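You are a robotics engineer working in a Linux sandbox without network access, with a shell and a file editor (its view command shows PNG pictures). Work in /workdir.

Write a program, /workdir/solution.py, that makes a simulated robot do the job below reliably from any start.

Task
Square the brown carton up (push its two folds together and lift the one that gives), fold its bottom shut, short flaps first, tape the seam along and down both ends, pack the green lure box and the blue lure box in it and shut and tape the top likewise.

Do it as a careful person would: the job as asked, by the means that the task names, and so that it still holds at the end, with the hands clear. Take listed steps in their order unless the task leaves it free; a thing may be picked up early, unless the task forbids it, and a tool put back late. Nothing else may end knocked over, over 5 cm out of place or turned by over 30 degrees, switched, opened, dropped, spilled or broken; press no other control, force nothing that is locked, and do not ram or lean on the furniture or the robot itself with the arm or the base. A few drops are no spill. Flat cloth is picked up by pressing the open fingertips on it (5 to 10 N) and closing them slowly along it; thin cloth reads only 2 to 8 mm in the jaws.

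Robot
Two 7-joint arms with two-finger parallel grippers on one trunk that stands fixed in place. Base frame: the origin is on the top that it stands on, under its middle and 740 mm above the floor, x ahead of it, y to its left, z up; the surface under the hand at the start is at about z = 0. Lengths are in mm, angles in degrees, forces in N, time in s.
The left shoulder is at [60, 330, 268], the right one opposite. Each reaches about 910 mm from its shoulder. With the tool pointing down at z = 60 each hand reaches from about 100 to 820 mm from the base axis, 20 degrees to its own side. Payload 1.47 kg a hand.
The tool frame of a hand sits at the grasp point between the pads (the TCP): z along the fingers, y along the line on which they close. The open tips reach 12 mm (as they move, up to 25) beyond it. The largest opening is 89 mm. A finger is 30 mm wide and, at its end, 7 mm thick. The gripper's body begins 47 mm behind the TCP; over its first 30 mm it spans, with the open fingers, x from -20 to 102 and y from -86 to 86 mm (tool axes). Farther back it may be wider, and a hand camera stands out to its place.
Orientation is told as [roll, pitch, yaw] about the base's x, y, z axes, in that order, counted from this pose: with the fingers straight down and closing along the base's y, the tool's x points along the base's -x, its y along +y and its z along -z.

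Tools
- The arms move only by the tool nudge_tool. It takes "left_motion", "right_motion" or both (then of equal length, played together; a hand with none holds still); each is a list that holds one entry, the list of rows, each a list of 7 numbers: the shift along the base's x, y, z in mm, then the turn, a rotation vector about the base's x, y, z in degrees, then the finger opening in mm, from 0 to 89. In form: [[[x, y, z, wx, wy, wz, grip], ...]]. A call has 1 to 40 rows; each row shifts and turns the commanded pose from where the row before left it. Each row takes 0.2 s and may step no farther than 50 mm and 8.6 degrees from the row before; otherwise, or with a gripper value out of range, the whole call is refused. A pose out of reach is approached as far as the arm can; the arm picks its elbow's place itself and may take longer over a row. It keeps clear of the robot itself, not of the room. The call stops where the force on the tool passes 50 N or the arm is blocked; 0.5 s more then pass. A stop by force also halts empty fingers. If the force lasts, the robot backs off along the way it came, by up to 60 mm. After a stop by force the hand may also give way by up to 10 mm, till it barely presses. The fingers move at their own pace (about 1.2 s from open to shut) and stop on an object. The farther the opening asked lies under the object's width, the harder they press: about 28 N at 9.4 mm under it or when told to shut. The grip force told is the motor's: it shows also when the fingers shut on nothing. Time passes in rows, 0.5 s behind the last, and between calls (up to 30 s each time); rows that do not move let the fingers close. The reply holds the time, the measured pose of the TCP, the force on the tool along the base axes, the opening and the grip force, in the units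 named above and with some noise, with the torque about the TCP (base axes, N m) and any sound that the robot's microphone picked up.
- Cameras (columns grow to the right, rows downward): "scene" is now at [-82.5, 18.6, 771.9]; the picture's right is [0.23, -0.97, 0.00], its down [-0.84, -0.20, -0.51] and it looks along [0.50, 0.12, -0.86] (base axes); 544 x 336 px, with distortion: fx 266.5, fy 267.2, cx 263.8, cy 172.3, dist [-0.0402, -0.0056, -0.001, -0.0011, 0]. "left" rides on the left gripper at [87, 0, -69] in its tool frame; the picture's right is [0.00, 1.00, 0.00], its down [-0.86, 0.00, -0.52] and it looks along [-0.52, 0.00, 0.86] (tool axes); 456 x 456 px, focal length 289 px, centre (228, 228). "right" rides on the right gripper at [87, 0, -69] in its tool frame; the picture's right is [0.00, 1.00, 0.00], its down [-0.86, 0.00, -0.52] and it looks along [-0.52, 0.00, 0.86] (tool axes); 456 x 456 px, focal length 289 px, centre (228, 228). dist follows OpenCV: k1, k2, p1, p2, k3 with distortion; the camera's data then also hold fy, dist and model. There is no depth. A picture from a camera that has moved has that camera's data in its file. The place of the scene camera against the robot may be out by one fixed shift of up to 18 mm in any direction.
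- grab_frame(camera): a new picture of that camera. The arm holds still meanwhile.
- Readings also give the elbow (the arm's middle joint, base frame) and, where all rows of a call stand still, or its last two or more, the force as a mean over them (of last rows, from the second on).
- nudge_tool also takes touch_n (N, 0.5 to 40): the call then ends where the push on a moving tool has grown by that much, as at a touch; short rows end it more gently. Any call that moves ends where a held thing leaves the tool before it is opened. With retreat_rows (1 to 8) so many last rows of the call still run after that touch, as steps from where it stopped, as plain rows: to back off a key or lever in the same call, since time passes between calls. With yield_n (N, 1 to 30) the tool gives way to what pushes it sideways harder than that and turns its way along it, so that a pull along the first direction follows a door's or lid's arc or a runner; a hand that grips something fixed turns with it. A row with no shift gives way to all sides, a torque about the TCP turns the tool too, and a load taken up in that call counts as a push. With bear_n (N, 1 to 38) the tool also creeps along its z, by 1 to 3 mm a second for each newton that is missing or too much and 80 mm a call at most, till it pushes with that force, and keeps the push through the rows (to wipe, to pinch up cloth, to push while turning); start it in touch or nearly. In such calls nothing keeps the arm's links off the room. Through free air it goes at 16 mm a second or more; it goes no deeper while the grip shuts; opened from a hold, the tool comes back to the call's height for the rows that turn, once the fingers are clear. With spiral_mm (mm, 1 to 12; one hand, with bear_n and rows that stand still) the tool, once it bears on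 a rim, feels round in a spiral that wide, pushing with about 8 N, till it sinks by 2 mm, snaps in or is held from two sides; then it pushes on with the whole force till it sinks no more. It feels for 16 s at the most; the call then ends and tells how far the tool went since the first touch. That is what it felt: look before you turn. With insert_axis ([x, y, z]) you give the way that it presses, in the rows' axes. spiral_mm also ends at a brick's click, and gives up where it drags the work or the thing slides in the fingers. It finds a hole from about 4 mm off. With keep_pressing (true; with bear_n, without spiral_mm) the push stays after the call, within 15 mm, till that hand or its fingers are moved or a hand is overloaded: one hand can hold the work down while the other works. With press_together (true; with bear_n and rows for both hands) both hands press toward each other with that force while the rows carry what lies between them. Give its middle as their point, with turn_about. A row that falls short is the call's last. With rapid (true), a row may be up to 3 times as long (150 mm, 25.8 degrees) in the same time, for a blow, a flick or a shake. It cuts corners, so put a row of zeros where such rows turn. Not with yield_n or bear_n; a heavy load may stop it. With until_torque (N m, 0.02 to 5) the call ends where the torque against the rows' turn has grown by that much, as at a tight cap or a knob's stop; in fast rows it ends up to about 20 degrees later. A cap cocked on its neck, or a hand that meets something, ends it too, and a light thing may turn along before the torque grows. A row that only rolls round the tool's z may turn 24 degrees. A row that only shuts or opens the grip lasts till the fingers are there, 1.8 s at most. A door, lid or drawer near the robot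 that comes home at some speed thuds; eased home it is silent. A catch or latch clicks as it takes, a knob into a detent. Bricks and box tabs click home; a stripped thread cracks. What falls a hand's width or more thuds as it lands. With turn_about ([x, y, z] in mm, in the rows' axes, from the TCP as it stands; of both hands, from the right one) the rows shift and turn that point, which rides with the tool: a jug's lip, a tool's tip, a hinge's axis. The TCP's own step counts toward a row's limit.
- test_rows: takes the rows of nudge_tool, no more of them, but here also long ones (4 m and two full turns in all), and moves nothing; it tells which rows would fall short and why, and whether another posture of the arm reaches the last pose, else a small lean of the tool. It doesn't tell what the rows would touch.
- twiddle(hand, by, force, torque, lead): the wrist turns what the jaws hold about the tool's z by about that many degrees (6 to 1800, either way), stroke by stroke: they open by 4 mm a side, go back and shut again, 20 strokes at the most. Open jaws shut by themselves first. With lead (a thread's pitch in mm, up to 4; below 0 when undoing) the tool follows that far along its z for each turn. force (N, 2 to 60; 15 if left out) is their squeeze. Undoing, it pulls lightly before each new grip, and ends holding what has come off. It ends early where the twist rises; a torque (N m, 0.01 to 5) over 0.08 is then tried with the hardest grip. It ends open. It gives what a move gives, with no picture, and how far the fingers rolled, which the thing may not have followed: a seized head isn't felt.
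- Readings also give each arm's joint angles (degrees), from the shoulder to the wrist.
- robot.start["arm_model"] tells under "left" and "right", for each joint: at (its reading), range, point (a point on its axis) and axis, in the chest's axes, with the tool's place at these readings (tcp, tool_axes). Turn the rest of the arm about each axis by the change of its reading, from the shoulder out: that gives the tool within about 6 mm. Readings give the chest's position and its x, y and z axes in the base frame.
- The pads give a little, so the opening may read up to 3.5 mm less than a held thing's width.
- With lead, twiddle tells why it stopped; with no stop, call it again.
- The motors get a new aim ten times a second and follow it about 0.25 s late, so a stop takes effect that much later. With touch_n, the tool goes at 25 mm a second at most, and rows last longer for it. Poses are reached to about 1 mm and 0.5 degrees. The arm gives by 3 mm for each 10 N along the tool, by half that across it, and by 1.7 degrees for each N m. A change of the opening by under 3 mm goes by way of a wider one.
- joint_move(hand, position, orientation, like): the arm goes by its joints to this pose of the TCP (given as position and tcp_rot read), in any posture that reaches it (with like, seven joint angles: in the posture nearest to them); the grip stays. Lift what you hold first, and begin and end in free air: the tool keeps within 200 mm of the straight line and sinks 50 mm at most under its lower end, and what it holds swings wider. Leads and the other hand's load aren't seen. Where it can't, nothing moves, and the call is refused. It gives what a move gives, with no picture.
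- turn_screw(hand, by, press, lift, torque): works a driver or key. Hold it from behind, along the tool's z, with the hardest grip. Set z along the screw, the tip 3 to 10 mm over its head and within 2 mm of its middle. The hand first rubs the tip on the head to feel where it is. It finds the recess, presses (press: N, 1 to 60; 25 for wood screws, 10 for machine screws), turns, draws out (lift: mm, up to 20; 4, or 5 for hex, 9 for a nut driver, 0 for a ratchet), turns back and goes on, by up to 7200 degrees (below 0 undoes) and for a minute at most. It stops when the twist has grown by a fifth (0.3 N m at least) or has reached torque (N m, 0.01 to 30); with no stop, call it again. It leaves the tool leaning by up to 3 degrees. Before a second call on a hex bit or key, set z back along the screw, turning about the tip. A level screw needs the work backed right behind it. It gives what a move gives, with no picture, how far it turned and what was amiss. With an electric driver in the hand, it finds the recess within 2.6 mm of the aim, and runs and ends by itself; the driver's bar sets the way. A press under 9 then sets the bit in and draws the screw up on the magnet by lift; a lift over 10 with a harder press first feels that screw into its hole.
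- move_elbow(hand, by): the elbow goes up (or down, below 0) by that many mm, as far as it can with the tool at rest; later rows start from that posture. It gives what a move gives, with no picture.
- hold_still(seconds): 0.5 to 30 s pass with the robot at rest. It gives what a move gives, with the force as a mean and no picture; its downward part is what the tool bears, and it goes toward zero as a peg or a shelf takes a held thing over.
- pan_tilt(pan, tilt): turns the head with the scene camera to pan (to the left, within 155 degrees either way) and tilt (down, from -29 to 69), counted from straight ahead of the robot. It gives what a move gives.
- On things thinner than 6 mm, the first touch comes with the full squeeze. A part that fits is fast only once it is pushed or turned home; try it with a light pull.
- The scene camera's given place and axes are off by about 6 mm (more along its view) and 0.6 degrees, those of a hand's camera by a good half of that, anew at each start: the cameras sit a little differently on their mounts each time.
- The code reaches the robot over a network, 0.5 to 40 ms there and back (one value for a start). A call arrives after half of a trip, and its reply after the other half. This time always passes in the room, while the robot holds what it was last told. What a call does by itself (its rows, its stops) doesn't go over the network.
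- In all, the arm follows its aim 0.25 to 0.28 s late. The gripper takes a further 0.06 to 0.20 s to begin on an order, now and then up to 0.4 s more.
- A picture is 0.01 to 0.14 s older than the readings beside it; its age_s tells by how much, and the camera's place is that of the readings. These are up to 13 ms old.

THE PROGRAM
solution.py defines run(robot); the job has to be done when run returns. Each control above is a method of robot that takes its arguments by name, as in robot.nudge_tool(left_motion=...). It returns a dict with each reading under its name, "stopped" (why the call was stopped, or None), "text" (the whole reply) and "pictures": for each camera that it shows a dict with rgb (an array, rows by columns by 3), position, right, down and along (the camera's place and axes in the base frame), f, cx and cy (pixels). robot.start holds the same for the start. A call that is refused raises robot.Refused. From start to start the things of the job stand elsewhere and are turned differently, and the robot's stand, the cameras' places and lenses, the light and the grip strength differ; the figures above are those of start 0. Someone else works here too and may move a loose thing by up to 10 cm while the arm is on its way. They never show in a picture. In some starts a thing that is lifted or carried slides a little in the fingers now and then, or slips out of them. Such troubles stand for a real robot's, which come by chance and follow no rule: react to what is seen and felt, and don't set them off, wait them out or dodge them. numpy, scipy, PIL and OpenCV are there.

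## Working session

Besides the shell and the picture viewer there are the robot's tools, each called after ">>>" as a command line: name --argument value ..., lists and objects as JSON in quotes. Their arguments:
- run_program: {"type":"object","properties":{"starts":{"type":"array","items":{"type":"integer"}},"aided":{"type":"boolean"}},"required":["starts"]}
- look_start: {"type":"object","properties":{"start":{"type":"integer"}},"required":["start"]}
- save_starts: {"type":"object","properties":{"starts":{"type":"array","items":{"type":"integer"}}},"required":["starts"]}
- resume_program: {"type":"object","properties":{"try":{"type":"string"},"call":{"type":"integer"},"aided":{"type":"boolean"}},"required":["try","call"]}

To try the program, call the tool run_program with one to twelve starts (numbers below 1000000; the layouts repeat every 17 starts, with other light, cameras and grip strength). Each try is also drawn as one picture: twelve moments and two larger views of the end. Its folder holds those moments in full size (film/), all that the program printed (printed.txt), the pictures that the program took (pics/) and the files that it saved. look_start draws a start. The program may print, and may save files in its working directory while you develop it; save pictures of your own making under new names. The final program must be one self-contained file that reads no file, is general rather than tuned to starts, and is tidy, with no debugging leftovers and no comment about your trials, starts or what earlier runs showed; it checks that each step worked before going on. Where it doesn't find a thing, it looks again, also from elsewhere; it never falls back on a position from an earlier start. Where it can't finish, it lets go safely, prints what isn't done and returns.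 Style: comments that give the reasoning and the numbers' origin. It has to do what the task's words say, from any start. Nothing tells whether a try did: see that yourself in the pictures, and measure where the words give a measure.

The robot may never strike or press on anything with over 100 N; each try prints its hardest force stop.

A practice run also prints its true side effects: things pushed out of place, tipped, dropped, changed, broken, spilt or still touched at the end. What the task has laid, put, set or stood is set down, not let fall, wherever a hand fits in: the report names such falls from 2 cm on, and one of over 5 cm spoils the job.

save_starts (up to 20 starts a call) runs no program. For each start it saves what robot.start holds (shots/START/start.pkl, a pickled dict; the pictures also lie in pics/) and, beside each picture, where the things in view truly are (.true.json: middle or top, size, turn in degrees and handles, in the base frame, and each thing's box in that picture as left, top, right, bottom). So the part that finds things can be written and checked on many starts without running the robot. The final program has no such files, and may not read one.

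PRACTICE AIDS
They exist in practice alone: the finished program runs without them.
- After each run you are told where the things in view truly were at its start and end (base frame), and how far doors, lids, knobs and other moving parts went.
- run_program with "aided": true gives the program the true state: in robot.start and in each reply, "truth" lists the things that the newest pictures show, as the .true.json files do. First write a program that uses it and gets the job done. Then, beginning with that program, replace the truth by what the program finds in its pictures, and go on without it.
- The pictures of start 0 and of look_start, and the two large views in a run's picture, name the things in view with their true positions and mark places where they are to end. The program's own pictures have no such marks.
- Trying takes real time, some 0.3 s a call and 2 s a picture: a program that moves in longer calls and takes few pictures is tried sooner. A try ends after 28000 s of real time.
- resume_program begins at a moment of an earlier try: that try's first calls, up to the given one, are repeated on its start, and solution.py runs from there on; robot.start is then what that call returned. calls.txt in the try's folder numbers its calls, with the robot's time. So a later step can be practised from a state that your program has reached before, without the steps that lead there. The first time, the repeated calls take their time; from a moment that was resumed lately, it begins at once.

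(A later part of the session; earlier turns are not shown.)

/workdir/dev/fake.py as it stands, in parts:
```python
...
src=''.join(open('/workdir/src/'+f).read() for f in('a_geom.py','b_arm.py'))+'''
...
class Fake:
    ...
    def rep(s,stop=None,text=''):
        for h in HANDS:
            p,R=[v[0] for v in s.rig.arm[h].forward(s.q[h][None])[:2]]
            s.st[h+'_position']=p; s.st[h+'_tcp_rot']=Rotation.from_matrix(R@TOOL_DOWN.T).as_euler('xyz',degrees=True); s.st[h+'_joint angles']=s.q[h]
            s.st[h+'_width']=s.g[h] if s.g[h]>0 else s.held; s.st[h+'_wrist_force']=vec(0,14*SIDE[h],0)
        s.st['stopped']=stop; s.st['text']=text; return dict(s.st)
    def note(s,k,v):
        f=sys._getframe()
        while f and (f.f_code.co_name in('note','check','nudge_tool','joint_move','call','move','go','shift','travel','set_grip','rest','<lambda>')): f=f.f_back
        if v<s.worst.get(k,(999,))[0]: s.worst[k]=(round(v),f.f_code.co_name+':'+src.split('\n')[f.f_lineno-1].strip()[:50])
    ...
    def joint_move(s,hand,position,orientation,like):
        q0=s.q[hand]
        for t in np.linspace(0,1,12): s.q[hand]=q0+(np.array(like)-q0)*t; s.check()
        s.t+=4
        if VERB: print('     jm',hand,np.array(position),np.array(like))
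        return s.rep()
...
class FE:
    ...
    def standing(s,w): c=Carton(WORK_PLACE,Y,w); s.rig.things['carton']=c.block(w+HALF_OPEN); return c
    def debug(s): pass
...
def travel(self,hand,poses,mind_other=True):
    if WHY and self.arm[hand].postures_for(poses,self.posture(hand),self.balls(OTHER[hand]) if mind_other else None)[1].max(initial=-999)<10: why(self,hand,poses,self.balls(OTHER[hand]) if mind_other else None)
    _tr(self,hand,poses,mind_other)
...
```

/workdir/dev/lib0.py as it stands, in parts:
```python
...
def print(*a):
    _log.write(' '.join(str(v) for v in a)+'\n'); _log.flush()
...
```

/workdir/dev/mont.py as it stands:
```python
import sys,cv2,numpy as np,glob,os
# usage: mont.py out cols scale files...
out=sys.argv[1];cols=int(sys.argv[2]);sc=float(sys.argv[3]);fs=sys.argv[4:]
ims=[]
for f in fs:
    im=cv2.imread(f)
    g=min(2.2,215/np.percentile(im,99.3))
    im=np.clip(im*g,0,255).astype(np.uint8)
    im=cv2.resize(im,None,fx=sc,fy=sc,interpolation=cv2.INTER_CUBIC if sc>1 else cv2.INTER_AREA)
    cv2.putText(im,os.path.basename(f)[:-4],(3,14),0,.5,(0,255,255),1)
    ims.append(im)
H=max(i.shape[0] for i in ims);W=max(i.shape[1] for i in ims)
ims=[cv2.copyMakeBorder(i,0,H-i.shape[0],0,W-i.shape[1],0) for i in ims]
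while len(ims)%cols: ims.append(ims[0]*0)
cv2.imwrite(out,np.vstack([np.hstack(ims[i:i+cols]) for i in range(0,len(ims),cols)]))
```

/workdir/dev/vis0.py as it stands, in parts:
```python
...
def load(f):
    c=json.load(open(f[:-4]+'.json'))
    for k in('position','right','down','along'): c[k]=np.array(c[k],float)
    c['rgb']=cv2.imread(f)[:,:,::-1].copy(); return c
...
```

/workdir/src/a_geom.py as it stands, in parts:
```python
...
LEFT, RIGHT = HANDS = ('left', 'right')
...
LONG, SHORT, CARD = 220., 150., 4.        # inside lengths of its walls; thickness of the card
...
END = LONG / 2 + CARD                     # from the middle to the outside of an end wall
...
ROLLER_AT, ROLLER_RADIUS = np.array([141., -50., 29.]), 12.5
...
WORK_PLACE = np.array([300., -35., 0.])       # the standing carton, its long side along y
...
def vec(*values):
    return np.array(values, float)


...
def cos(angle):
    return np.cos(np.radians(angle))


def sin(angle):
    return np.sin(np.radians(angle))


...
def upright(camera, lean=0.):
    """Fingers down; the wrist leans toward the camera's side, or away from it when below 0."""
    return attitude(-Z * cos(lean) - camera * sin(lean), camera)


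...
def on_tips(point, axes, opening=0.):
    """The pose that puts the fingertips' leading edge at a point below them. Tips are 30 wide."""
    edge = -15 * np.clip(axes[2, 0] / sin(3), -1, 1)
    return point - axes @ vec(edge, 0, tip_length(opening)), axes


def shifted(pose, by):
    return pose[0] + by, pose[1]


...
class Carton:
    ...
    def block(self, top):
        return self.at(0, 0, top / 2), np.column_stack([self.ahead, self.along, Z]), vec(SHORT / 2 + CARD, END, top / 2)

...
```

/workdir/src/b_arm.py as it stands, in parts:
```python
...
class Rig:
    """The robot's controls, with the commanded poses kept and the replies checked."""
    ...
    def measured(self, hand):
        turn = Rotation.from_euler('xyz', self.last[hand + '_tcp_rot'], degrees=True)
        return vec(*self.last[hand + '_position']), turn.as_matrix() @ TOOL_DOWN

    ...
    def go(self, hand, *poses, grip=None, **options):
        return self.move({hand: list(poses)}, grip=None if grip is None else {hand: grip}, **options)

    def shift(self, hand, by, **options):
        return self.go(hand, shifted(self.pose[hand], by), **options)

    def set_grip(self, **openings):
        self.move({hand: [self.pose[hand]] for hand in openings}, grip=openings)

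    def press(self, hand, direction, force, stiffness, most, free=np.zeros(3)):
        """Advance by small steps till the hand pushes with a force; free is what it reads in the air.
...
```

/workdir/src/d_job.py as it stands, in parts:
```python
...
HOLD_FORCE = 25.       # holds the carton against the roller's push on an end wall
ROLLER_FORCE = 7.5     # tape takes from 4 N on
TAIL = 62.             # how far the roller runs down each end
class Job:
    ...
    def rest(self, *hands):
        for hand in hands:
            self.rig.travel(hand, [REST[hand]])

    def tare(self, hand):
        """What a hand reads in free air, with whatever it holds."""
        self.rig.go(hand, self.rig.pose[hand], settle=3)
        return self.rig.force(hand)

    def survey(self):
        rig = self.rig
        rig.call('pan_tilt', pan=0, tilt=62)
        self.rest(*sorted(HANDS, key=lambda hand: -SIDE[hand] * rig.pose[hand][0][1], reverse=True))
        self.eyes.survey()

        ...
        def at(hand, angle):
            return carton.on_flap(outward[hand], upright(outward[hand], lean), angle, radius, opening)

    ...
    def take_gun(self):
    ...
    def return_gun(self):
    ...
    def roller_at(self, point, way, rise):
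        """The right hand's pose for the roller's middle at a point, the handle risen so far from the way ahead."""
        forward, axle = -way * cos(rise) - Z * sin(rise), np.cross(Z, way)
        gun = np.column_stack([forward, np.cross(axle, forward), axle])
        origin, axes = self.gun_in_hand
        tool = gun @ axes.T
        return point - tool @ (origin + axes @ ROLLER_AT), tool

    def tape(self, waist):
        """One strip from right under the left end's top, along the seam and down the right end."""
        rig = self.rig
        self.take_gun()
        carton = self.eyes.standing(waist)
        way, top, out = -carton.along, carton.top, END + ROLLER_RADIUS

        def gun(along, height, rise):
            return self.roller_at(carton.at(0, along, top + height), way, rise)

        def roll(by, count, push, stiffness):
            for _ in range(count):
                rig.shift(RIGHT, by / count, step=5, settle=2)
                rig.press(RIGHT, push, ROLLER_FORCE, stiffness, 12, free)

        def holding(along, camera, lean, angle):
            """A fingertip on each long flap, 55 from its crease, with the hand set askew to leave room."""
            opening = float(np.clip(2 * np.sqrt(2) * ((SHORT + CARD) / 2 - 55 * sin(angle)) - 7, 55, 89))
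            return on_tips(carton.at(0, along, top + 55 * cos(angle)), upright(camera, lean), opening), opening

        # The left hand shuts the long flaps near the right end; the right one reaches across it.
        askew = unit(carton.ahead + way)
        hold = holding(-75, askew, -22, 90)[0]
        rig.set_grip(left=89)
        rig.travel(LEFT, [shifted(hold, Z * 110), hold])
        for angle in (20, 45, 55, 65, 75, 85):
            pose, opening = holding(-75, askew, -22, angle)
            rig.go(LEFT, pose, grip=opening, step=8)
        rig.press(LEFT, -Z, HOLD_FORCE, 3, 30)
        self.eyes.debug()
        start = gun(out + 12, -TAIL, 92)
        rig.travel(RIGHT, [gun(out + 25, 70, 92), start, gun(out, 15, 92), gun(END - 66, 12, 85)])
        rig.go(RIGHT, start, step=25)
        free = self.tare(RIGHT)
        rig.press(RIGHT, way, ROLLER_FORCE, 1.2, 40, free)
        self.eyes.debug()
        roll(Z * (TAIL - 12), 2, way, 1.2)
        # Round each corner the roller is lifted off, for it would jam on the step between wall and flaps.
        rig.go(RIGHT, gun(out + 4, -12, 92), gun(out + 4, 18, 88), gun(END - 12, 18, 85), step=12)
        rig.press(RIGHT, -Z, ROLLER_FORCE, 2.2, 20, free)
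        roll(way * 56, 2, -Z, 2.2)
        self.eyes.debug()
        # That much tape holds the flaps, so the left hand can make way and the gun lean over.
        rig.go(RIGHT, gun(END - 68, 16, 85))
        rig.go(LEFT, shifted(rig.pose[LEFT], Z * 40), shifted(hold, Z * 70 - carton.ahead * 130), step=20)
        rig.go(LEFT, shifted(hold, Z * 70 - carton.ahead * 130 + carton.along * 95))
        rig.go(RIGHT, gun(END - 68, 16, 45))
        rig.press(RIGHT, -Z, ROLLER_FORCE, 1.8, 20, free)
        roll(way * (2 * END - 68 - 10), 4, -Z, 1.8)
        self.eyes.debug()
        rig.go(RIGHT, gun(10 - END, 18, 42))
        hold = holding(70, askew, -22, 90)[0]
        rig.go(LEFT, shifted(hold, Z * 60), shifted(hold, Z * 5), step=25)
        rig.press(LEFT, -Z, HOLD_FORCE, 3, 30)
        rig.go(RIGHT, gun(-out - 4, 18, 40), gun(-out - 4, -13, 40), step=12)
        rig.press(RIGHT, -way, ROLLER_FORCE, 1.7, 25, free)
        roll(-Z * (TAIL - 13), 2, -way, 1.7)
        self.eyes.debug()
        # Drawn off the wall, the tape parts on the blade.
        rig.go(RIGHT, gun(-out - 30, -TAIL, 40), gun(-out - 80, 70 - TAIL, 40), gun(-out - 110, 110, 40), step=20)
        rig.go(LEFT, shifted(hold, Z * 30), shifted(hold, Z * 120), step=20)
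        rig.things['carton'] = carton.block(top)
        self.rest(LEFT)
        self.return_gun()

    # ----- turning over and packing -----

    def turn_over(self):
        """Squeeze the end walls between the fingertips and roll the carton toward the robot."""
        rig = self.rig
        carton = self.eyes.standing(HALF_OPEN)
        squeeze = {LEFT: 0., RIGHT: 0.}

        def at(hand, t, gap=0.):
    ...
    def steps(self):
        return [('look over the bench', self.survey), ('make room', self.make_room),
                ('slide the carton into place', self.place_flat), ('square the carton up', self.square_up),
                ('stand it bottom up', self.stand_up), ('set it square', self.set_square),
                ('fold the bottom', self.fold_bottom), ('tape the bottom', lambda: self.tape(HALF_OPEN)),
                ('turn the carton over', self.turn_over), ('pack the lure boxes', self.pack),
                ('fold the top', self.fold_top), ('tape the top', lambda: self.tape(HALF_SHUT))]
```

```bash
cd /workdir/dev; python3 - <<'E'
s=open('../src/d_job.py').read()
s=s.replace("rig.travel(RIGHT, [gun(out + 25, 70, 92), start,","rig.travel(RIGHT, [gun(out + 40, 0, 88), start,")
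open('../src/d_job.py','w').write(s)
E
cat > scan.py <<'E'
import sys; sys.argv=['x','-v']
import fake
from fake import *
fake.Fake.joint_move.__globals__['VERB']=False
import builtins
for wp in ((300,-35),(270,-35),(270,-70),(240,-70),(300,-80),(270,-110)):
    fake.WORK_PLACE[:2]=wp; print(wp)
    r=Fake(0); r.dragged=True; job=Job.__new__(Job); job.rig=r.rig=Rig(r); job.eyes=FE(job.rig,0); job.survey()
    for i in (6,7,8,10,11):
        r.worst={}; r.held={1:50,9:50,7:22,11:22}.get(i,3.6); err=''
        try: job.steps()[i][1]()
        except Trouble as e:
            import traceback; err='!! '+str(e)+' / '.join(src.split('\n')[f.lineno-1].strip()[:70] for f in traceback.extract_tb(e.__traceback__)[1:-1] if f.name!='<lambda>')
            job.rig.load[RIGHT]=np.empty((0,4)); r.q={h:vec(0,-40,0,130,0,86,0) for h in HANDS}; job.rig.last.update(r.rep()); job.rig.pose={h:job.rig.measured(h) for h in HANDS}
        print('  ',i,{k:(v[0] if v[0]>8 else v) for k,v in r.worst.items()},err)
E
python3 scan.py
```

```text
(300, -35)
   6 {'jump': 32, 'arms': (-11, 'fold_pair:rig.move({hand: [shifted(at(hand, 0), outward[hand'), 'room': 14, 'limit': 21} 
   7 {'jump': 31, 'arms': 162, 'room': 13, 'limit': (2, 'take_gun:rig.shift(RIGHT, vec(150, 30, 150), step=30)')} !! the right hand has no free way to [303. 158. 357.]rig.travel(RIGHT, [gun(out + 40, 0, 88), start, gun(out, 15, 92), gun( / 
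   8 {'jump': 29, 'arms': 247, 'room': 33, 'limit': 14} 
   10 {'jump': 33, 'arms': (-14, 'fold_top:rig.go(RIGHT, shifted(far(0), ahead * 15), *[far(a'), 'room': 10, 'limit': 21} 
   11 {'jump': 31, 'arms': 164, 'room': 13, 'limit': (2, 'take_gun:rig.shift(RIGHT, vec(150, 30, 150), step=30)')} !! the right hand has no free way to [303. 158. 283.]rig.travel(RIGHT, [gun(out + 40, 0, 88), start, gun(out, 15, 92), gun( / 
(270, -35)
   6 {'jump': 33, 'arms': (-11, 'fold_pair:rig.move({hand: [shifted(at(hand, 0), outward[hand'), 'room': 19, 'limit': 17} 
   7 {'jump': 31, 'arms': 139, 'room': 13, 'limit': (2, 'take_gun:rig.shift(RIGHT, vec(150, 30, 150), step=30)')} !! the right hand has no free way to [273. 158. 357.]rig.travel(RIGHT, [gun(out + 40, 0, 88), start, gun(out, 15, 92), gun( / 
   8 {'jump': 29, 'arms': 247, 'room': 39, 'limit': (8, 'turn_over:rig.move({hand: [at(hand, t) for t in leg] for han')} 
   10 {'jump': 33, 'arms': (-14, 'fold_top:rig.go(RIGHT, shifted(far(0), ahead * 15), *[far(a'), 'room': 11, 'limit': 16} 
   11 {'jump': 31, 'arms': 141, 'room': 13, 'limit': (2, 'take_gun:rig.shift(RIGHT, vec(150, 30, 150), step=30)')} !! the right hand has no free way to [273. 158. 283.]rig.travel(RIGHT, [gun(out + 40, 0, 88), start, gun(out, 15, 92), gun( / 
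(270, -70)
   6 {'jump': 33, 'arms': (-11, 'fold_pair:rig.move({hand: [shifted(at(hand, 0), outward[hand'), 'room': 26, 'limit': 15} 
   7 {'jump': 31, 'arms': 118, 'room': 13, 'limit': (2, 'take_gun:rig.shift(RIGHT, vec(150, 30, 150), step=30)')} !! the right hand has no free way to [273. 123. 357.]rig.travel(RIGHT, [gun(out + 40, 0, 88), start, gun(out, 15, 92), gun( / 
   8 {'jump': 29, 'arms': 247, 'room': 39, 'limit': 9} 
   10 {'jump': 30, 'arms': (-14, 'fold_top:rig.go(RIGHT, shifted(far(0), ahead * 15), *[far(a'), 'room': (1, 'fold_top:rig.go(LEFT, shifted(near(0), Z * 50 - ahead * 15)'), 'limit': 15} 
   11 {'jump': 28, 'arms': (-21, 'roll:rig.shift(RIGHT, by / count, step=5, settle=2)'), 'room': 12, 'limit': (2, 'return_gun:rig.go(RIGHT, shifted(end, Z * 20), step=30)')} 
(240, -70)
   6 {'jump': 33, 'arms': (-11, 'fold_pair:rig.move({hand: [shifted(at(hand, 0), outward[hand'), 'room': 12, 'limit': 16} 
   7 {'jump': 29, 'arms': 24, 'room': (-36, 'tape:rig.go(LEFT, shifted(rig.pose[LEFT], Z * 40), shif'), 'limit': (1, 'return_gun:rig.go(RIGHT, shifted(end, Z * 20), step=30)')} 
   8 {'jump': 25, 'arms': 247, 'room': 30, 'limit': (5, 'turn_over:rig.move({hand: [at(hand, t) for t in leg] for han')} 
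   10 {'jump': 32, 'arms': (-14, 'fold_top:rig.go(RIGHT, shifted(far(0), ahead * 15), *[far(a'), 'room': (-13, 'fold_top:rig.go(LEFT, shifted(near(0), Z * 50 - ahead * 15)'), 'limit': 11} 
   11 {'jump': 18, 'arms': (-26, 'roll:rig.shift(RIGHT, by / count, step=5, settle=2)'), 'room': (-4, 'tape:rig.go(LEFT, shifted(hold, Z * 70 - carton.ahead *'), 'limit': (2, 'return_gun:rig.go(RIGHT, shifted(end, Z * 20), step=30)')} 
(300, -80)
   6 {'jump': 33, 'arms': (-11, 'fold_pair:rig.move({hand: [shifted(at(hand, 0), outward[hand'), 'room': 14, 'limit': 17} 
   7 {'jump': 31, 'arms': 137, 'room': 13, 'limit': (2, 'take_gun:rig.shift(RIGHT, vec(150, 30, 150), step=30)')} !! the right hand has no free way to [303. 113. 357.]rig.travel(RIGHT, [gun(out + 40, 0, 88), start, gun(out, 15, 92), gun( / 
   8 {'jump': 29, 'arms': 247, 'room': 39, 'limit': 16} 
   10 {'jump': 30, 'arms': (-14, 'fold_top:rig.go(RIGHT, shifted(far(0), ahead * 15), *[far(a'), 'room': 10, 'limit': 18} 
   11 {'jump': 30, 'arms': (-5, 'tape:rig.go(RIGHT, gun(END - 68, 16, 85))'), 'room': 10, 'limit': (2, 'return_gun:rig.go(RIGHT, shifted(end, Z * 20), step=30)')} 
(270, -110)
   6 {'jump': 33, 'arms': (-15, 'fold_pair:rig.move({hand: [shifted(at(hand, 0), outward[hand'), 'room': 17, 'limit': 16} 
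   7 {'jump': 31, 'arms': 95, 'room': 13, 'limit': (2, 'take_gun:rig.shift(RIGHT, vec(150, 30, 150), step=30)')} !! the right hand has no free way to [273.  83. 357.]rig.travel(RIGHT, [gun(out + 40, 0, 88), start, gun(out, 15, 92), gun( / 
   8 {'jump': 29, 'arms': 247, 'room': 39, 'limit': 13} 
   10 {'jump': 28, 'arms': (-14, 'fold_top:rig.go(RIGHT, shifted(far(0), ahead * 15), *[far(a'), 'room': (-2, 'fold_top:rig.go(LEFT, shifted(near(0), Z * 50 - ahead * 15)'), 'limit': 14} 
   11 {'jump': 29, 'arms': (-13, 'roll:rig.shift(RIGHT, by / count, step=5, settle=2)'), 'room': (8, 'tape:rig.go(LEFT, shifted(rig.pose[LEFT], Z * 40), shif'), 'limit': (1, 'return_gun:rig.go(RIGHT, shifted(end, Z * 20), step=30)')} 
```

```bash
cd /workdir/dev; python3 - <<'E'
s=open('../src/d_job.py').read()
a=s.index("    def tape(self, waist):"); b=s.index("    # ----- turning over and packing")
s=s[:a]+'''    def tape(self, waist):
        """A short piece first tacks the long flaps down, so that the left hand can get off the seam.
        Then one strip runs up the left end, along the seam and down the right end."""
        rig = self.rig
        self.take_gun()
        carton = self.eyes.standing(waist)
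        way, top, out = -carton.along, carton.top, END + ROLLER_RADIUS

        def gun(along, height, rise):
            return self.roller_at(carton.at(0, along, top + height), way, rise)

        def roll(by, count, push, stiffness):
            rig.press(RIGHT, push, ROLLER_FORCE, stiffness, 30, free)
            for _ in range(count):
                rig.shift(RIGHT, by / count, step=6, settle=2)
                rig.press(RIGHT, push, ROLLER_FORCE, stiffness, 12, free)

        def shutting(angle):
            """A fingertip on each long flap, 50 from its crease."""
            opening = min(SHORT - 100 * sin(angle), 89)
            return on_tips(carton.at(0, 65, top + 50 * cos(angle)), upright(carton.along, 10), opening), opening

        rig.set_grip(left=89)
        rig.travel(LEFT, [shifted(shutting(0)[0], Z * 60), shutting(90)[0]])
        for angle in (30, 45, 57, 70, 85):
            pose, opening = shutting(angle)
            rig.go(LEFT, pose, grip=opening, step=8)
        rig.press(LEFT, -Z, HOLD_FORCE, 3, 30)
        self.eyes.debug()
        rig.travel(RIGHT, [gun(-60, 100, 45), gun(-5, 12, 45), gun(-95, 12, 45), gun(-190, 80, 45)])
        rig.go(RIGHT, gun(-5, 22, 45), step=25)
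        free = self.tare(RIGHT)
        roll(way * 90, 2, -Z, 1.8)
        rig.go(RIGHT, gun(-105, 30, 45), gun(-190, 80, 45), step=20)
        rig.shift(LEFT, Z * 60, step=20)
        self.eyes.debug()

        # Now the left hand bears on the near flap's crease, where the gun passes it.
        rig.things['carton'] = carton.block(top)
        hold = on_tips(carton.at(-66, 20, top), upright(-carton.ahead, 28), 89)
        rig.set_grip(left=89)
        rig.travel(LEFT, [shifted(hold, Z * 60), hold])
        rig.go(LEFT, shifted(hold, Z * 3), step=15)
        rig.press(LEFT, -Z, HOLD_FORCE, 3, 30)
        start = gun(out + 10, -TAIL, 92)
        rig.travel(RIGHT, [gun(out + 35, 0, 88), start, gun(out, 15, 92), gun(END - 12, 12, 60),
                           gun(-END, 12, 45), gun(-out, -TAIL, 40), gun(-out - 110, 110, 40)], mind_other=False)
        rig.go(RIGHT, start, step=25)
        free = self.tare(RIGHT)
        roll(Z * (TAIL - 12), 2, way, 1.2)
        self.eyes.debug()
        # Round each corner the roller is lifted off, for it would jam on the step between wall and flaps.
        rig.go(RIGHT, gun(out + 4, -12, 92), gun(out + 4, 18, 80), gun(END - 10, 18, 55), step=12)
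        roll(way * (2 * END - 20), 5, -Z, 1.9)
        self.eyes.debug()
        rig.go(RIGHT, gun(10 - END, 18, 50), gun(-out - 4, 18, 40), gun(-out - 4, -13, 40), step=12)
        roll(-Z * (TAIL - 13), 2, -way, 1.7)
        self.eyes.debug()
        # Drawn off the wall, the tape parts on the blade.
        rig.go(RIGHT, gun(-out - 30, -TAIL, 40), gun(-out - 80, 70 - TAIL, 40), gun(-out - 110, 110, 40), step=20)
        rig.go(LEFT, shifted(hold, Z * 30), shifted(hold, Z * 80), step=20)
        self.rest(LEFT)
        self.return_gun()

'''+s[b:]
open('../src/d_job.py','w').write(s)
E
sed -i 's/for wp in .*/for wp in ((300,-35),(300,-70),(320,-70),(280,-60)):/; s/(6,7,8,10,11)/(7,11)/' scan.py; python3 scan.py
```

```text
(300, -35)
   7 {'jump': 31, 'arms': (-16, 'tape:rig.go(RIGHT, gun(-5, 22, 45), step=25)'), 'room': 13, 'limit': (2, 'take_gun:rig.shift(RIGHT, vec(150, 30, 150), step=30)')} !! the right hand has no free way to [303. 153. 357.]rig.travel(RIGHT, [gun(out + 35, 0, 88), start, gun(out, 15, 92), gun( / 
   11 {'jump': 30, 'arms': (-16, 'tape:rig.go(RIGHT, gun(-5, 22, 45), step=25)'), 'room': 12, 'limit': (2, 'return_gun:rig.go(RIGHT, shifted(end, Z * 20), step=30)')} 
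(300, -70)
   7 {'jump': 31, 'arms': (-16, 'tape:rig.go(RIGHT, gun(-5, 22, 45), step=25)'), 'room': 13, 'limit': (2, 'take_gun:rig.shift(RIGHT, vec(150, 30, 150), step=30)')} !! the right hand has no free way to [303. 118. 357.]rig.travel(RIGHT, [gun(out + 35, 0, 88), start, gun(out, 15, 92), gun( / 
   11 {'jump': 30, 'arms': (-16, 'tape:rig.go(RIGHT, gun(-5, 22, 45), step=25)'), 'room': 12, 'limit': (2, 'return_gun:rig.go(RIGHT, shifted(end, Z * 20), step=30)')} 
(320, -70)
   7 {'jump': 31, 'arms': (-16, 'tape:rig.go(RIGHT, gun(-5, 22, 45), step=25)'), 'room': 13, 'limit': (2, 'take_gun:rig.shift(RIGHT, vec(150, 30, 150), step=30)')} !! the right hand has no free way to [323. 118. 357.]rig.travel(RIGHT, [gun(out + 35, 0, 88), start, gun(out, 15, 92), gun( / 
   11 {'jump': 30, 'arms': (-16, 'tape:rig.go(RIGHT, gun(-5, 22, 45), step=25)'), 'room': 12, 'limit': (2, 'return_gun:rig.go(RIGHT, shifted(end, Z * 20), step=30)')} 
(280, -60)
   7 {'jump': 30, 'arms': (-16, 'tape:rig.go(RIGHT, gun(-5, 22, 45), step=25)'), 'room': 9, 'limit': (2, 'return_gun:rig.go(RIGHT, shifted(end, Z * 20), step=30)')} 
   11 {'jump': 29, 'arms': (-16, 'tape:rig.go(RIGHT, gun(-5, 22, 45), step=25)'), 'room': 10, 'limit': (1, 'return_gun:rig.go(RIGHT, shifted(end, Z * 20), step=30)')} 
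```

```bash
cd /workdir/dev; python3 - <<'E'
s=open('../src/d_job.py').read()
s=s.replace("on_tips(carton.at(0, 65, top + 50 * cos(angle)), upright(carton.along, 10), opening)","on_tips(carton.at(0, 80, top + 50 * cos(angle)), upright(carton.along, 14), opening)")
s=s.replace("""        rig.travel(RIGHT, [gun(-60, 100, 45), gun(-5, 12, 45), gun(-95, 12, 45), gun(-190, 80, 45)])
        rig.go(RIGHT, gun(-5, 22, 45), step=25)
""","""        back = [gun(-100, 60, 45), gun(END, 45, 60), gun(out + 20, 10, 82), gun(out + 10, -TAIL, 92)]
        rig.travel(RIGHT, [gun(-70, 90, 45), gun(-10, 12, 45), gun(-190, 80, 45)] + back + [
            gun(out, 15, 80), gun(-END, 12, 45), gun(-out, -TAIL, 40), gun(-out - 110, 110, 40)], mind_other=False)
        rig.go(RIGHT, gun(-10, 22, 45), step=25)
""")
s=s.replace("""        start = gun(out + 10, -TAIL, 92)
        rig.travel(RIGHT, [gun(out + 35, 0, 88), start, gun(out, 15, 92), gun(END - 12, 12, 60),
                           gun(-END, 12, 45), gun(-out, -TAIL, 40), gun(-out - 110, 110, 40)], mind_other=False)
        rig.go(RIGHT, start, step=25)
""","""        rig.go(RIGHT, *back, step=30)
""")
s=s.replace("gun(-105, 30, 45), gun(-190, 80, 45), step=20","gun(-110, 30, 45), gun(-190, 80, 45), step=20")
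open('../src/d_job.py','w').write(s)
E
python3 scan.py; python3 fake.py $(seq 0 16) 2>&1 | grep -v fold_pair | cut -c1-330
```

```text
(300, -35)
   7 {'jump': 23, 'arms': (-14, 'roll:rig.shift(RIGHT, by / count, step=6, settle=2)'), 'room': 10, 'limit': (1, 'return_gun:rig.go(RIGHT, shifted(end, Z * 20), step=30)')} 
   11 {'jump': 29, 'arms': (-14, 'roll:rig.shift(RIGHT, by / count, step=6, settle=2)'), 'room': 10, 'limit': (1, 'return_gun:rig.go(RIGHT, shifted(end, Z * 20), step=30)')} 
(300, -70)
   7 {'jump': 29, 'arms': (-14, 'roll:rig.shift(RIGHT, by / count, step=6, settle=2)'), 'room': 10, 'limit': (1, 'return_gun:rig.go(RIGHT, shifted(end, Z * 20), step=30)')} 
   11 {'jump': 29, 'arms': (-14, 'roll:rig.shift(RIGHT, by / count, step=6, settle=2)'), 'room': 10, 'limit': (1, 'return_gun:rig.go(RIGHT, shifted(end, Z * 20), step=30)')} 
(320, -70)
   7 {'jump': 29, 'arms': (-17, 'tare:self.rig.go(hand, self.rig.pose[hand], settle=3)'), 'room': 10, 'limit': (1, 'return_gun:rig.go(RIGHT, shifted(end, Z * 20), step=30)')} 
   11 {'jump': 29, 'arms': (-14, 'roll:rig.shift(RIGHT, by / count, step=6, settle=2)'), 'room': 10, 'limit': (1, 'return_gun:rig.go(RIGHT, shifted(end, Z * 20), step=30)')} 
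(280, -60)
   7 {'jump': 29, 'arms': (-14, 'roll:rig.shift(RIGHT, by / count, step=6, settle=2)'), 'room': 10, 'limit': (1, 'return_gun:rig.go(RIGHT, shifted(end, Z * 20), step=30)')} 
   11 {'jump': 29, 'arms': (-14, 'roll:rig.shift(RIGHT, by / count, step=6, settle=2)'), 'room': 10, 'limit': (1, 'return_gun:rig.go(RIGHT, shifted(end, Z * 20), step=30)')} 
0 1 make room sim 43 cpu 5.8 {'arms': 447, 'room': 18, 'limit': 2, 'jump': 27} {'limit': (2, 'make_room:rig.go(hand, shifted(end, Z * 42), step=30)')} 
0 7 tape the bottom sim 336 cpu 1.8 {'jump': 23, 'arms': -14, 'room': 10, 'limit': 1} {'arms': (-14, 'roll:rig.shift(RIGHT, by / count, step=6, settle=2)'), 'limit': (1, 'return_gun:rig.go(RIGHT, shifted(end, Z * 20), step=30)')} 
0 10 fold the top sim 490 cpu 0.9 {'jump': 33, 'arms': -14, 'room': 10, 'limit': 22} {'arms': (-14, 'fold_top:rig.go(RIGHT, shifted(far(0), ahead * 15), *[far(a')} 
0 11 tape the top sim 587 cpu 2.1 {'jump': 29, 'arms': -14, 'room': 10, 'limit': 1} {'arms': (-14, 'roll:rig.shift(RIGHT, by / count, step=6, settle=2)'), 'limit': (1, 'return_gun:rig.go(RIGHT, shifted(end, Z * 20), step=30)')} 
1 7 tape the bottom sim 325 cpu 2.8 {'jump': 29, 'arms': -14, 'room': 21, 'limit': 10} {'arms': (-14, 'roll:rig.shift(RIGHT, by / count, step=6, settle=2)')} 
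1 9 pack the lure boxes sim 418 cpu 3.9 {'arms': 70, 'room': 6, 'limit': 4, 'jump': 31} {'room': (6, 'pack:rig.shift(hand, Z * 190, step=30)')} 
1 10 fold the top sim 474 cpu 1.0 {'jump': 33, 'arms': -14, 'room': 10, 'limit': 22} {'arms': (-14, 'fold_top:rig.go(RIGHT, shifted(far(0), ahead * 15), *[far(a')} 
1 11 tape the top sim 578 cpu 3.3 {'jump': 30, 'arms': -14, 'room': 28, 'limit': 9} {'arms': (-14, 'roll:rig.shift(RIGHT, by / count, step=6, settle=2)')} 
2 7 tape the bottom sim 344 cpu 1.8 {'jump': 23, 'arms': -14, 'room': 11, 'limit': 2} {'arms': (-14, 'roll:rig.shift(RIGHT, by / count, step=6, settle=2)'), 'limit': (2, 'return_gun:rig.go(RIGHT, shifted(end, Z * 20), step=30)')} 
2 10 fold the top sim 498 cpu 0.9 {'jump': 33, 'arms': -14, 'room': 10, 'limit': 18} {'arms': (-14, 'fold_top:rig.go(RIGHT, shifted(far(0), ahead * 15), *[far(a')} 
2 11 tape the top sim 595 cpu 2.4 {'jump': 29, 'arms': -14, 'room': 11, 'limit': 2} {'arms': (-14, 'roll:rig.shift(RIGHT, by / count, step=6, settle=2)'), 'limit': (2, 'return_gun:rig.go(RIGHT, shifted(end, Z * 20), step=30)')} 
3 3 square the carton up sim 130 cpu 0.9 {'jump': 14, 'arms': 187, 'room': 34, 'limit': 14} {'jump': (14, 'square_up:rig.move({RIGHT: [shifted(rig.pose[RIGHT], (Z - ac')} 
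3 7 tape the bottom sim 245 cpu 0.1 {'jump': 40, 'arms': 481, 'room': 100, 'limit': 46}  !! the right hand cannot reach [ 159. -597.  118.] @  ('fold the bottom', self.fold_bottom), ('tape the bottom', lambda: sel / self.take_gun() / rig.travel(RIGHT, [shifted(backed_off(grasp, 60), Z * 40), grasp, shif / 
4 7 tape the bottom sim 320 cpu 1.7 {'jump': 23, 'arms': -14, 'room': 11, 'limit': 2} {'arms': (-14, 'roll:rig.shift(RIGHT, by / count, step=6, settle=2)'), 'limit': (2, 'return_gun:rig.go(RIGHT, shifted(end, Z * 20), step=30)')} 
4 9 pack the lure boxes sim 391 cpu 3.5 {'arms': 112, 'room': 47, 'limit': 9, 'jump': 32}  !! the right hand cannot reach [127. 227. 146.] @  hand, end = self.take_lure(name, goal, carton.along, 190) / rig.travel(hand, way) / 
5 7 tape the bottom sim 318 cpu 1.7 {'jump': 23, 'arms': -14, 'room': 11, 'limit': 1} {'arms': (-14, 'roll:rig.shift(RIGHT, by / count, step=6, settle=2)'), 'limit': (1, 'return_gun:rig.go(RIGHT, shifted(end, Z * 20), step=30)')} 
5 9 pack the lure boxes sim 419 cpu 5.4 {'arms': 30, 'room': 20, 'limit': 9, 'jump': 13} {'jump': (13, 'pack:rig.go(hand, (level(end[0], rig.pose[hand][0][2]),')} 
5 10 fold the top sim 474 cpu 0.9 {'jump': 33, 'arms': -14, 'room': 10, 'limit': 17} {'arms': (-14, 'fold_top:rig.go(RIGHT, shifted(far(0), ahead * 15), *[far(a')} 
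5 11 tape the top sim 571 cpu 2.2 {'jump': 29, 'arms': -14, 'room': 11, 'limit': 1} {'arms': (-14, 'roll:rig.shift(RIGHT, by / count, step=6, settle=2)'), 'limit': (1, 'return_gun:rig.go(RIGHT, shifted(end, Z * 20), step=30)')} 
6 7 tape the bottom sim 316 cpu 1.7 {'jump': 23, 'arms': -14, 'room': 11, 'limit': 2} {'arms': (-14, 'roll:rig.shift(RIGHT, by / count, step=6, settle=2)'), 'limit': (2, 'return_gun:rig.go(RIGHT, shifted(end, Z * 20), step=30)')} 
6 10 fold the top sim 466 cpu 1.0 {'jump': 33, 'arms': -14, 'room': 10, 'limit': 19} {'arms': (-14, 'fold_top:rig.go(RIGHT, shifted(far(0), ahead * 15), *[far(a')} 
6 11 tape the top sim 563 cpu 2.4 {'jump': 29, 'arms': -14, 'room': 11, 'limit': 2} {'arms': (-14, 'roll:rig.shift(RIGHT, by / count, step=6, settle=2)'), 'limit': (2, 'return_gun:rig.go(RIGHT, shifted(end, Z * 20), step=30)')} 
7 7 tape the bottom sim 326 cpu 2.7 {'jump': 29, 'arms': -14, 'room': 11, 'limit': 14} {'arms': (-14, 'roll:rig.shift(RIGHT, by / count, step=6, settle=2)')} 
7 10 fold the top sim 476 cpu 0.9 {'jump': 33, 'arms': -14, 'room': 10, 'limit': 18} {'arms': (-14, 'fold_top:rig.go(RIGHT, shifted(far(0), ahead * 15), *[far(a')} 
7 11 tape the top sim 581 cpu 2.8 {'jump': 30, 'arms': -14, 'room': 21, 'limit': 14} {'arms': (-14, 'roll:rig.shift(RIGHT, by / count, step=6, settle=2)')} 
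8 7 tape the bottom sim 348 cpu 1.6 {'jump': 23, 'arms': -14, 'room': 10, 'limit': 1} {'arms': (-14, 'roll:rig.shift(RIGHT, by / count, step=6, settle=2)'), 'limit': (1, 'return_gun:rig.go(RIGHT, shifted(end, Z * 20), step=30)')} 
8 10 fold the top sim 507 cpu 0.9 {'jump': 33, 'arms': -14, 'room': 10, 'limit': 17} {'arms': (-14, 'fold_top:rig.go(RIGHT, shifted(far(0), ahead * 15), *[far(a')} 
8 11 tape the top sim 604 cpu 2.2 {'jump': 29, 'arms': -14, 'room': 10, 'limit': 1} {'arms': (-14, 'roll:rig.shift(RIGHT, by / count, step=6, settle=2)'), 'limit': (1, 'return_gun:rig.go(RIGHT, shifted(end, Z * 20), step=30)')} 
9 3 square the carton up sim 115 cpu 0.8 {'jump': 14, 'arms': 187, 'room': 34, 'limit': 14} {'jump': (14, 'square_up:rig.move({RIGHT: [shifted(rig.pose[RIGHT], (Z - ac')} 
9 7 tape the bottom sim 321 cpu 1.7 {'jump': 23, 'arms': -14, 'room': 11, 'limit': 2} {'arms': (-14, 'roll:rig.shift(RIGHT, by / count, step=6, settle=2)'), 'limit': (2, 'return_gun:rig.go(RIGHT, shifted(end, Z * 20), step=30)')} 
9 10 fold the top sim 473 cpu 0.9 {'jump': 33, 'arms': -14, 'room': 10, 'limit': 22} {'arms': (-14, 'fold_top:rig.go(RIGHT, shifted(far(0), ahead * 15), *[far(a')} 
9 11 tape the top sim 569 cpu 2.2 {'jump': 29, 'arms': -14, 'room': 11, 'limit': 2} {'arms': (-14, 'roll:rig.shift(RIGHT, by / count, step=6, settle=2)'), 'limit': (2, 'return_gun:rig.go(RIGHT, shifted(end, Z * 20), step=30)')} 
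10 2 slide the carton into place sim 41 cpu 0.5 {'arms': 295, 'room': 34, 'limit': 32, 'jump': 13} {'jump': (13, 'place_flat:rig.go(LEFT, shifted(poses[0], Z * 8), grip=89)')} 
10 7 tape the bottom sim 225 cpu 0.1 {'jump': 40, 'arms': 481, 'room': 100, 'limit': 46}  !! the right hand cannot reach [ 101. -499.  118.] @  ('fold the bottom', self.fold_bottom), ('tape the bottom', lambda: sel / self.take_gun() / rig.travel(RIGHT, [shifted(backed_off(grasp, 60), Z * 40), grasp, shif / 
11 3 square the carton up sim 111 cpu 0.8 {'jump': 14, 'arms': 187, 'room': 34, 'limit': 14} {'jump': (14, 'square_up:rig.move({RIGHT: [shifted(rig.pose[RIGHT], (Z - ac')} 
11 7 tape the bottom sim 317 cpu 1.6 {'jump': 23, 'arms': -14, 'room': 11, 'limit': 1} {'arms': (-14, 'roll:rig.shift(RIGHT, by / count, step=6, settle=2)'), 'limit': (1, 'return_gun:rig.go(RIGHT, shifted(end, Z * 20), step=30)')} 
11 10 fold the top sim 468 cpu 0.9 {'jump': 33, 'arms': -14, 'room': 10, 'limit': 22} {'arms': (-14, 'fold_top:rig.go(RIGHT, shifted(far(0), ahead * 15), *[far(a')} 
11 11 tape the top sim 565 cpu 2.3 {'jump': 29, 'arms': -14, 'room': 11, 'limit': 1} {'arms': (-14, 'roll:rig.shift(RIGHT, by / count, step=6, settle=2)'), 'limit': (1, 'return_gun:rig.go(RIGHT, shifted(end, Z * 20), step=30)')} 
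12 7 tape the bottom sim 326 cpu 2.7 {'jump': 29, 'arms': -14, 'room': 12, 'limit': 2} {'arms': (-14, 'roll:rig.shift(RIGHT, by / count, step=6, settle=2)'), 'limit': (2, 'return_gun:rig.go(RIGHT, shifted(end, Z * 20), step=30)')} 
12 9 pack the lure boxes sim 432 cpu 6.5 {'arms': 64, 'room': 17, 'limit': 9, 'jump': 8} {'jump': (8, 'pack:rig.shift(hand, Z * 190, step=25)')} 
12 10 fold the top sim 487 cpu 0.9 {'jump': 33, 'arms': -14, 'room': 10, 'limit': 22} {'arms': (-14, 'fold_top:rig.go(RIGHT, shifted(far(0), ahead * 15), *[far(a')} 
12 11 tape the top sim 580 cpu 1.8 {'jump': 31, 'arms': -14, 'room': 12, 'limit': 2} {'arms': (-14, 'roll:rig.shift(RIGHT, by / count, step=6, settle=2)'), 'limit': (2, 'return_gun:rig.go(RIGHT, shifted(end, Z * 20), step=30)')} 
13 7 tape the bottom sim 317 cpu 1.7 {'jump': 23, 'arms': -14, 'room': 11, 'limit': 1} {'arms': (-14, 'roll:rig.shift(RIGHT, by / count, step=6, settle=2)'), 'limit': (1, 'return_gun:rig.go(RIGHT, shifted(end, Z * 20), step=30)')} 
13 10 fold the top sim 471 cpu 0.9 {'jump': 33, 'arms': -14, 'room': 10, 'limit': 22} {'arms': (-14, 'fold_top:rig.go(RIGHT, shifted(far(0), ahead * 15), *[far(a')} 
13 11 tape the top sim 568 cpu 2.4 {'jump': 29, 'arms': -14, 'room': 11, 'limit': 1} {'arms': (-14, 'roll:rig.shift(RIGHT, by / count, step=6, settle=2)'), 'limit': (1, 'return_gun:rig.go(RIGHT, shifted(end, Z * 20), step=30)')} 
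14 3 square the carton up sim 132 cpu 0.8 {'jump': 14, 'arms': 187, 'room': 34, 'limit': 14} {'jump': (14, 'square_up:rig.move({RIGHT: [shifted(rig.pose[RIGHT], (Z - ac')} 
14 7 tape the bottom sim 246 cpu 0.1 {'jump': 40, 'arms': 481, 'room': 100, 'limit': 46}  !! the right hand cannot reach [ 109. -483.  118.] @  ('fold the bottom', self.fold_bottom), ('tape the bottom', lambda: sel / self.take_gun() / rig.travel(RIGHT, [shifted(backed_off(grasp, 60), Z * 40), grasp, shif / 
15 3 square the carton up sim 145 cpu 0.8 {'jump': 14, 'arms': 187, 'room': 34, 'limit': 14} {'jump': (14, 'square_up:rig.move({RIGHT: [shifted(rig.pose[RIGHT], (Z - ac')} 
15 7 tape the bottom sim 346 cpu 2.7 {'jump': 29, 'arms': -14, 'room': 4, 'limit': 0} {'arms': (-14, 'roll:rig.shift(RIGHT, by / count, step=6, settle=2)'), 'room': (4, 'take_gun:rig.travel(RIGHT, [shifted(backed_off(grasp, 60), '), 'limit': (0, 'take_gun:rig.shift(RIGHT, vec(150, 30, 150), step=30)')} !! the right hand cannot r
16 3 square the carton up sim 132 cpu 0.9 {'jump': 14, 'arms': 187, 'room': 34, 'limit': 14} {'jump': (14, 'square_up:rig.move({RIGHT: [shifted(rig.pose[RIGHT], (Z - ac')} 
16 7 tape the bottom sim 339 cpu 1.9 {'jump': 23, 'arms': -14, 'room': 11, 'limit': 2} {'arms': (-14, 'roll:rig.shift(RIGHT, by / count, step=6, settle=2)'), 'limit': (2, 'return_gun:rig.go(RIGHT, shifted(end, Z * 20), step=30)')} 
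16 10 fold the top sim 490 cpu 1.0 {'jump': 32, 'arms': -14, 'room': 10, 'limit': 22} {'arms': (-14, 'fold_top:rig.go(RIGHT, shifted(far(0), ahead * 15), *[far(a')} 
16 11 tape the top sim 587 cpu 2.1 {'jump': 29, 'arms': -14, 'room': 11, 'limit': 2} {'arms': (-14, 'roll:rig.shift(RIGHT, by / count, step=6, settle=2)'), 'limit': (2, 'return_gun:rig.go(RIGHT, shifted(end, Z * 20), step=30)')} 
```

```bash
cd /workdir/dev; ./b 0 99 0
```

```text
ok
```

>>> run_program --starts '[7]' --aided true

```text
start 7: the program ran to its end; ended at 99 s after 55 calls; force stops 0; side effects: cloth basket was pushed out of place; picture: runs/046_start7/film.png
truly, at the start (base frame, mm): green lure box middle [192.0, 120.0, 16.0], turned 162.0 degrees; brown carton inside top [113.0, -149.0, 79.0], turned -72.0 degrees; blue lure box middle [249.0, 267.0, 16.0], turned 92.0 degrees; carton leaflet middle [596.0, -173.0, 133.0], turned -96.0 degrees; brown carton back top flap middle [272.0, -254.0, 11.0], turned to 0.0 degrees (shut 90.0, open 0.0); yellow wiping cloth middle [581.0, 176.0, 22.0]; brown carton back wall middle [195.0, -280.0, 11.0], turned to 178.0 degrees (shut 90.0, open 0.0); brown carton front top flap middle [225.0, -112.0, 2.0], turned to 0.0 degrees (shut 90.0, open 0.0); brown carton left top flap middle [210.0, -80.0, 8.0], turned to 0.0 degrees (shut 90.0, open 0.0); red sock middle [437.0, 363.0, 22.0]; red tape gun middle [275.0, -505.0, 29.0], turned 17.0 degrees; washing basket middle [622.0, 264.0, 25.0], turned -90.0 degrees; brown carton back bottom flap middle [118.0, -305.0, 11.0], turned to 0.0 degrees (shut 90.0, open 0.0); brown carton left wall middle [137.0, -104.0, 8.0], turned to 2.0 degrees (shut 90.0, open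 0.0); blue wiping cloth middle [623.0, 319.0, 21.0]
truly, at the end (base frame, mm): green lure box middle [100.0, 120.0, 16.0], turned -180.0 degrees; brown carton inside top [423.0, 179.0, 102.0], turned -88.0 degrees; blue lure box middle [241.0, 289.0, 16.0], turned 92.0 degrees; red tape gun middle [275.0, -505.0, 29.0], turned 17.0 degrees; red sock middle [437.0, 363.0, 22.0]; red sock middle [421.0, -670.0, 24.0]; brown carton left bottom flap middle [406.0, 216.0, 24.0], turned to -1.2 degrees (shut 90.0, open 0.0); brown carton left wall middle [480.0, 217.0, 49.0], turned to 2.0 degrees (shut 90.0, open 0.0); brown carton front bottom flap middle [406.0, 181.0, 16.0], turned to 1.2 degrees (shut 90.0, open 0.0); brown carton left top flap middle [553.0, 219.0, 73.0], turned to 0.4 degrees (shut 90.0, open 0.0); teal t-shirt middle [626.0, -579.0, 39.0]; shirt basket middle [622.0, -576.0, 35.0], turned -90.0 degrees
truly, parts that move: brown carton back top flap turns from 90 (shut) to 0 (open) degrees: 0 at the start, -1.4 to 0 on the way, -1.2 at the end; brown carton back wall turns from 90 (shut) to 0 (open) degrees: 178 at the start, 178 to 178 on the way, 178 at the end; brown carton front top flap turns from 90 (shut) to 0 (open) degrees: 0 at the start, -1.6 to 0 on the way, -0.3 at the end; brown carton left top flap turns from 90 (shut) to 0 (open) degrees: 0 at the start, 0 to 0.4 on the way, 0.4 at the end; brown carton back bottom flap turns from 90 (shut) to 0 (open) degrees: 0 at the start, 0 to 0.6 on the way, 0.3 at the end; brown carton left wall turns from 90 (shut) to 0 (open) degrees: 2 at the start, 2 to 2 on the way, 2 at the end; brown carton left bottom flap turns from 90 (shut) to 0 (open) degrees: 0 at the start, -1.3 to 0.3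 on the way, -1.2 at the end; brown carton front bottom flap turns from 90 (shut) to 0 (open) degrees: 0 at the start, 0 to 1.3 on the way, 1.2 at the end
```

```bash
cd /workdir/dev; W=170 ./pr | tail -70
```

```text
/workdir/runs/046_start7
===== 0 look over the bench call 0
#1 1s pan_t   
#2 4s joint L [300 450 330] F[0.5 0.  0.9] w89.0 q[-13 -42  -8 135  -6  86 -19]   
#3 8s joint R [ 340 -480  340] F[-0.5 -0.6  0.6] w88.8 q[ 23 -41 -34 126 -22  89  -3]   
flat [111.9 -33.4   0. ] 108.6
===== 1 make room call 4
flat [111.9 -33.4   0. ] 108.6
#7 12s joint L [212 113 146] F[-0.5 -0.1 -0.1] w89.0 q[135 -96 -61 155 -66 107 -85]   
#8 13s nudge L [211 114  82] F[-0.4 -0.2  0. ] w79.9   
#9 14s nudge L [212 115  36] F[0.5 0.4 0. ] w79.9   
#10 16s nudge L [212 115  37] F[-0.2  0.1  0.2] w49.1   
#11 17s nudge L [213 113  80] F[ 1.2 -0.3 -0.4] w49.1   
#12 19s nudge L [122 119  80] F[ 0.   0.3 -0.1] w49.1   
#13 20s nudge L [121 119  50] F[-0.1  0.1 -0.8] w49.1   
#14 22s nudge L [122 120  37] F[-0.2  0.1  0. ] w49.1 {'touch_n': 3} STOP row 7 (left hand): the force on the tool changed by as much as w 
#15 23s nudge L [122 120  37] F[0.9 0.8 0.3] w74.9   
#16 24s nudge L [123 122 148] F[-1.   0.7 -0.8] w74.9   
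#17 27s joint L [300 450 330] F[-0.4  0.3  0.6] w74.9 q[ 68 -80 -37 129 -44 120  35]   
flat [111.9 -33.4   0. ] 108.6
===== 2 slide the carton into place call 19
flat [111.9 -33.4   0. ] 108.6
#21 30s joint L [ 154 -156  135] F[-0.5 -0.4 -0.1] w74.9 q[ 84  11  -5 119   1  49   6]   
#22 31s nudge L [ 151 -159   33] F[-0.1 -0.7  0.1] w88.8   
#23 32s nudge L [ 152 -157   25] F[0.2 0.  0.9] w88.8 {'touch_n': 3} STOP row 5 (left hand): the force on the tool changed by as much as w 
#24 37s nudge L [319 -27  23] F[-3.7 -2.8  8.1] w89.1 {'bear_n': 8}  
#25 38s nudge L [319 -22 140] F[0.5 0.2 0.9] w88.8   
#26 40s joint L [300 450 330] F[ 0.7 -0.3  0.5] w88.8 q[-21 -41  -3 135  -2  86 -23]   
flat [111.9 -33.4   0. ] 108.6
#28 44s joint L [ 154 -157  135] F[ 0.2 -0.4  0.1] w88.8 q[ 83  11  -4 119   1  49   6]   
#29 45s nudge L [ 153 -156   33] F[-0.7  0.3 -0.3] w88.8   
#30 46s nudge L [ 154 -157   24] F[-0.3 -0.2  1.8] w88.8 {'touch_n': 3} STOP row 6 (left hand): the force on the tool changed by as much as w 
#31 51s nudge L [319 -27  16] F[-4.6 -2.5  6.5] w87.3 {'bear_n': 8}  
#32 52s nudge L [322 -24 129] F[-0.3  0.   0.9] w88.6   
#33 55s joint L [300 450 330] F[-0.2  0.3 -0.3] w88.6 q[-21 -41  -3 135  -2  86 -24]   
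flat [111.9 -33.4   0. ] 108.6
#35 58s joint L [ 153 -157  136] F[-0.6 -0.4 -0.1] w88.6 q[ 84  11  -5 119   1  49   6]   
#36 59s nudge L [ 153 -156   34] F[ 0.4  0.8 -0.1] w88.6   
#37 61s nudge L [ 153 -156   12] F[0.4 0.1 0.8] w88.6 {'touch_n': 3} STOP row 8 (left hand): the force on the tool changed by as much as w 
#38 66s nudge L [317 -29  12] F[-5.2 -4.4 10. ] w89.3 {'bear_n': 8}  
#39 67s nudge L [322 -27 126] F[0.1 0.  0.9] w88.7   
#40 69s joint L [300 450 330] F[-0.9 -0.4  0.2] w88.7 q[-22 -41  -3 135  -2  86 -24]   
flat [111.9 -33.4   0. ] 108.6
#42 73s joint L [ 153 -157  135] F[-0.6  0.5 -0.6] w88.7 q[ 83  11  -4 119   1  49   7]   
#43 74s nudge L [ 154 -159   35] F[-0.1 -0.8 -0.2] w88.7   
#44 76s nudge L [ 154 -156   12] F[0.2 0.6 0. ] w88.7 {'touch_n': 3} STOP row 8 (left hand): the force on the tool changed by as much as w 
#45 81s nudge L [318 -29  12] F[-4.2 -3.1 10. ] w89.4 {'bear_n': 8}  
#46 82s nudge L [317 -23 128] F[-0.9 -0.2 -0.3] w88.6   
#47 84s joint L [300 451 330] F[ 0.2 -0.3  0.4] w88.6 q[-21 -41  -3 135  -2  86 -24]   
flat [111.9 -33.4   0. ] 108.6
#49 88s joint L [ 153 -157  135] F[ 0.4 -0.8  0.8] w88.6 q[ 83  11  -4 119   1  49   7]   
#50 89s nudge L [ 154 -159   38] F[ 0.2 -0.3  0.6] w88.6   
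#51 91s nudge L [ 153 -157   12] F[ 0.6 -1.1  0.7] w88.6 {'touch_n': 3} STOP row 8 (left hand): the force on the tool changed by as much as w 
#52 96s nudge L [318 -28  12] F[-4.6 -4.9  9.9] w89.5 {'bear_n': 8}  
#53 97s nudge L [318 -22 128] F[-0.1  0.   0.2] w88.9   
#54 99s joint L [300 450 329] F[ 0.   0.  -0.4] w88.9 q[-21 -41  -3 135  -2  85 -23]   
Traceback (most recent call last):
  File "solution.py", line 1055, in run
    if FIRST<=i<=LAST: log('=====',i,name,'call',_N[0]); step()
                                                         ~~~~^^
  File "solution.py", line 670, in place_flat
    raise Trouble('the flat carton does not slide into place')
<run_path>.Trouble: the flat carton does not slide into place

  T blue@[241,289,16]y92.0t0 fbf:1.2 green@[100,120,16]y-180.0t0 lbf:-1.2 ltf:0.4 lw:2.0@[480,217,49]
```

```bash
cd /workdir; ls runs/046_start7/pics | head -30; python3 dev/mont.py v/a.png 2 1.4 runs/046_start7/pics/004_scene.png runs/046_start7/pics/027_scene.png; ls runs/046_start7/pics/*.true.json 2>/dev/null | head -3
```

```text
000_left.json
000_left.png
000_right.json
000_right.png
000_scene.json
000_scene.png
005_scene.json
005_scene.png
006_scene.json
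006_scene.png
007_scene.json
007_scene.png
022_scene.json
022_scene.png
023_scene.json
023_scene.png
024_scene.json
024_scene.png
033_scene.json
033_scene.png
042_scene.json
042_scene.png
051_scene.json
051_scene.png
060_scene.json
060_scene.png
069_scene.json
069_scene.png[ WARN:0@0.018] global loadsave.cpp:275 findDecoder imread_('runs/046_start7/pics/004_scene.png'): can't open/read file: check file path/integrity
Traceback (most recent call last):
  File "/workdir/dev/mont.py", line 7, in <module>
    g=min(2.2,215/np.percentile(im,99.3))
                  ~~~~~~~~~~~~~^^^^^^^^^
TypeError: unsupported operand type(s) for -: 'NoneType' and 'NoneType'
```

```bash
cd /workdir; python3 dev/mont.py v/a.png 2 1.4 runs/046_start7/pics/005_scene.png runs/046_start7/pics/033_scene.png
```

```text
(no output)
```

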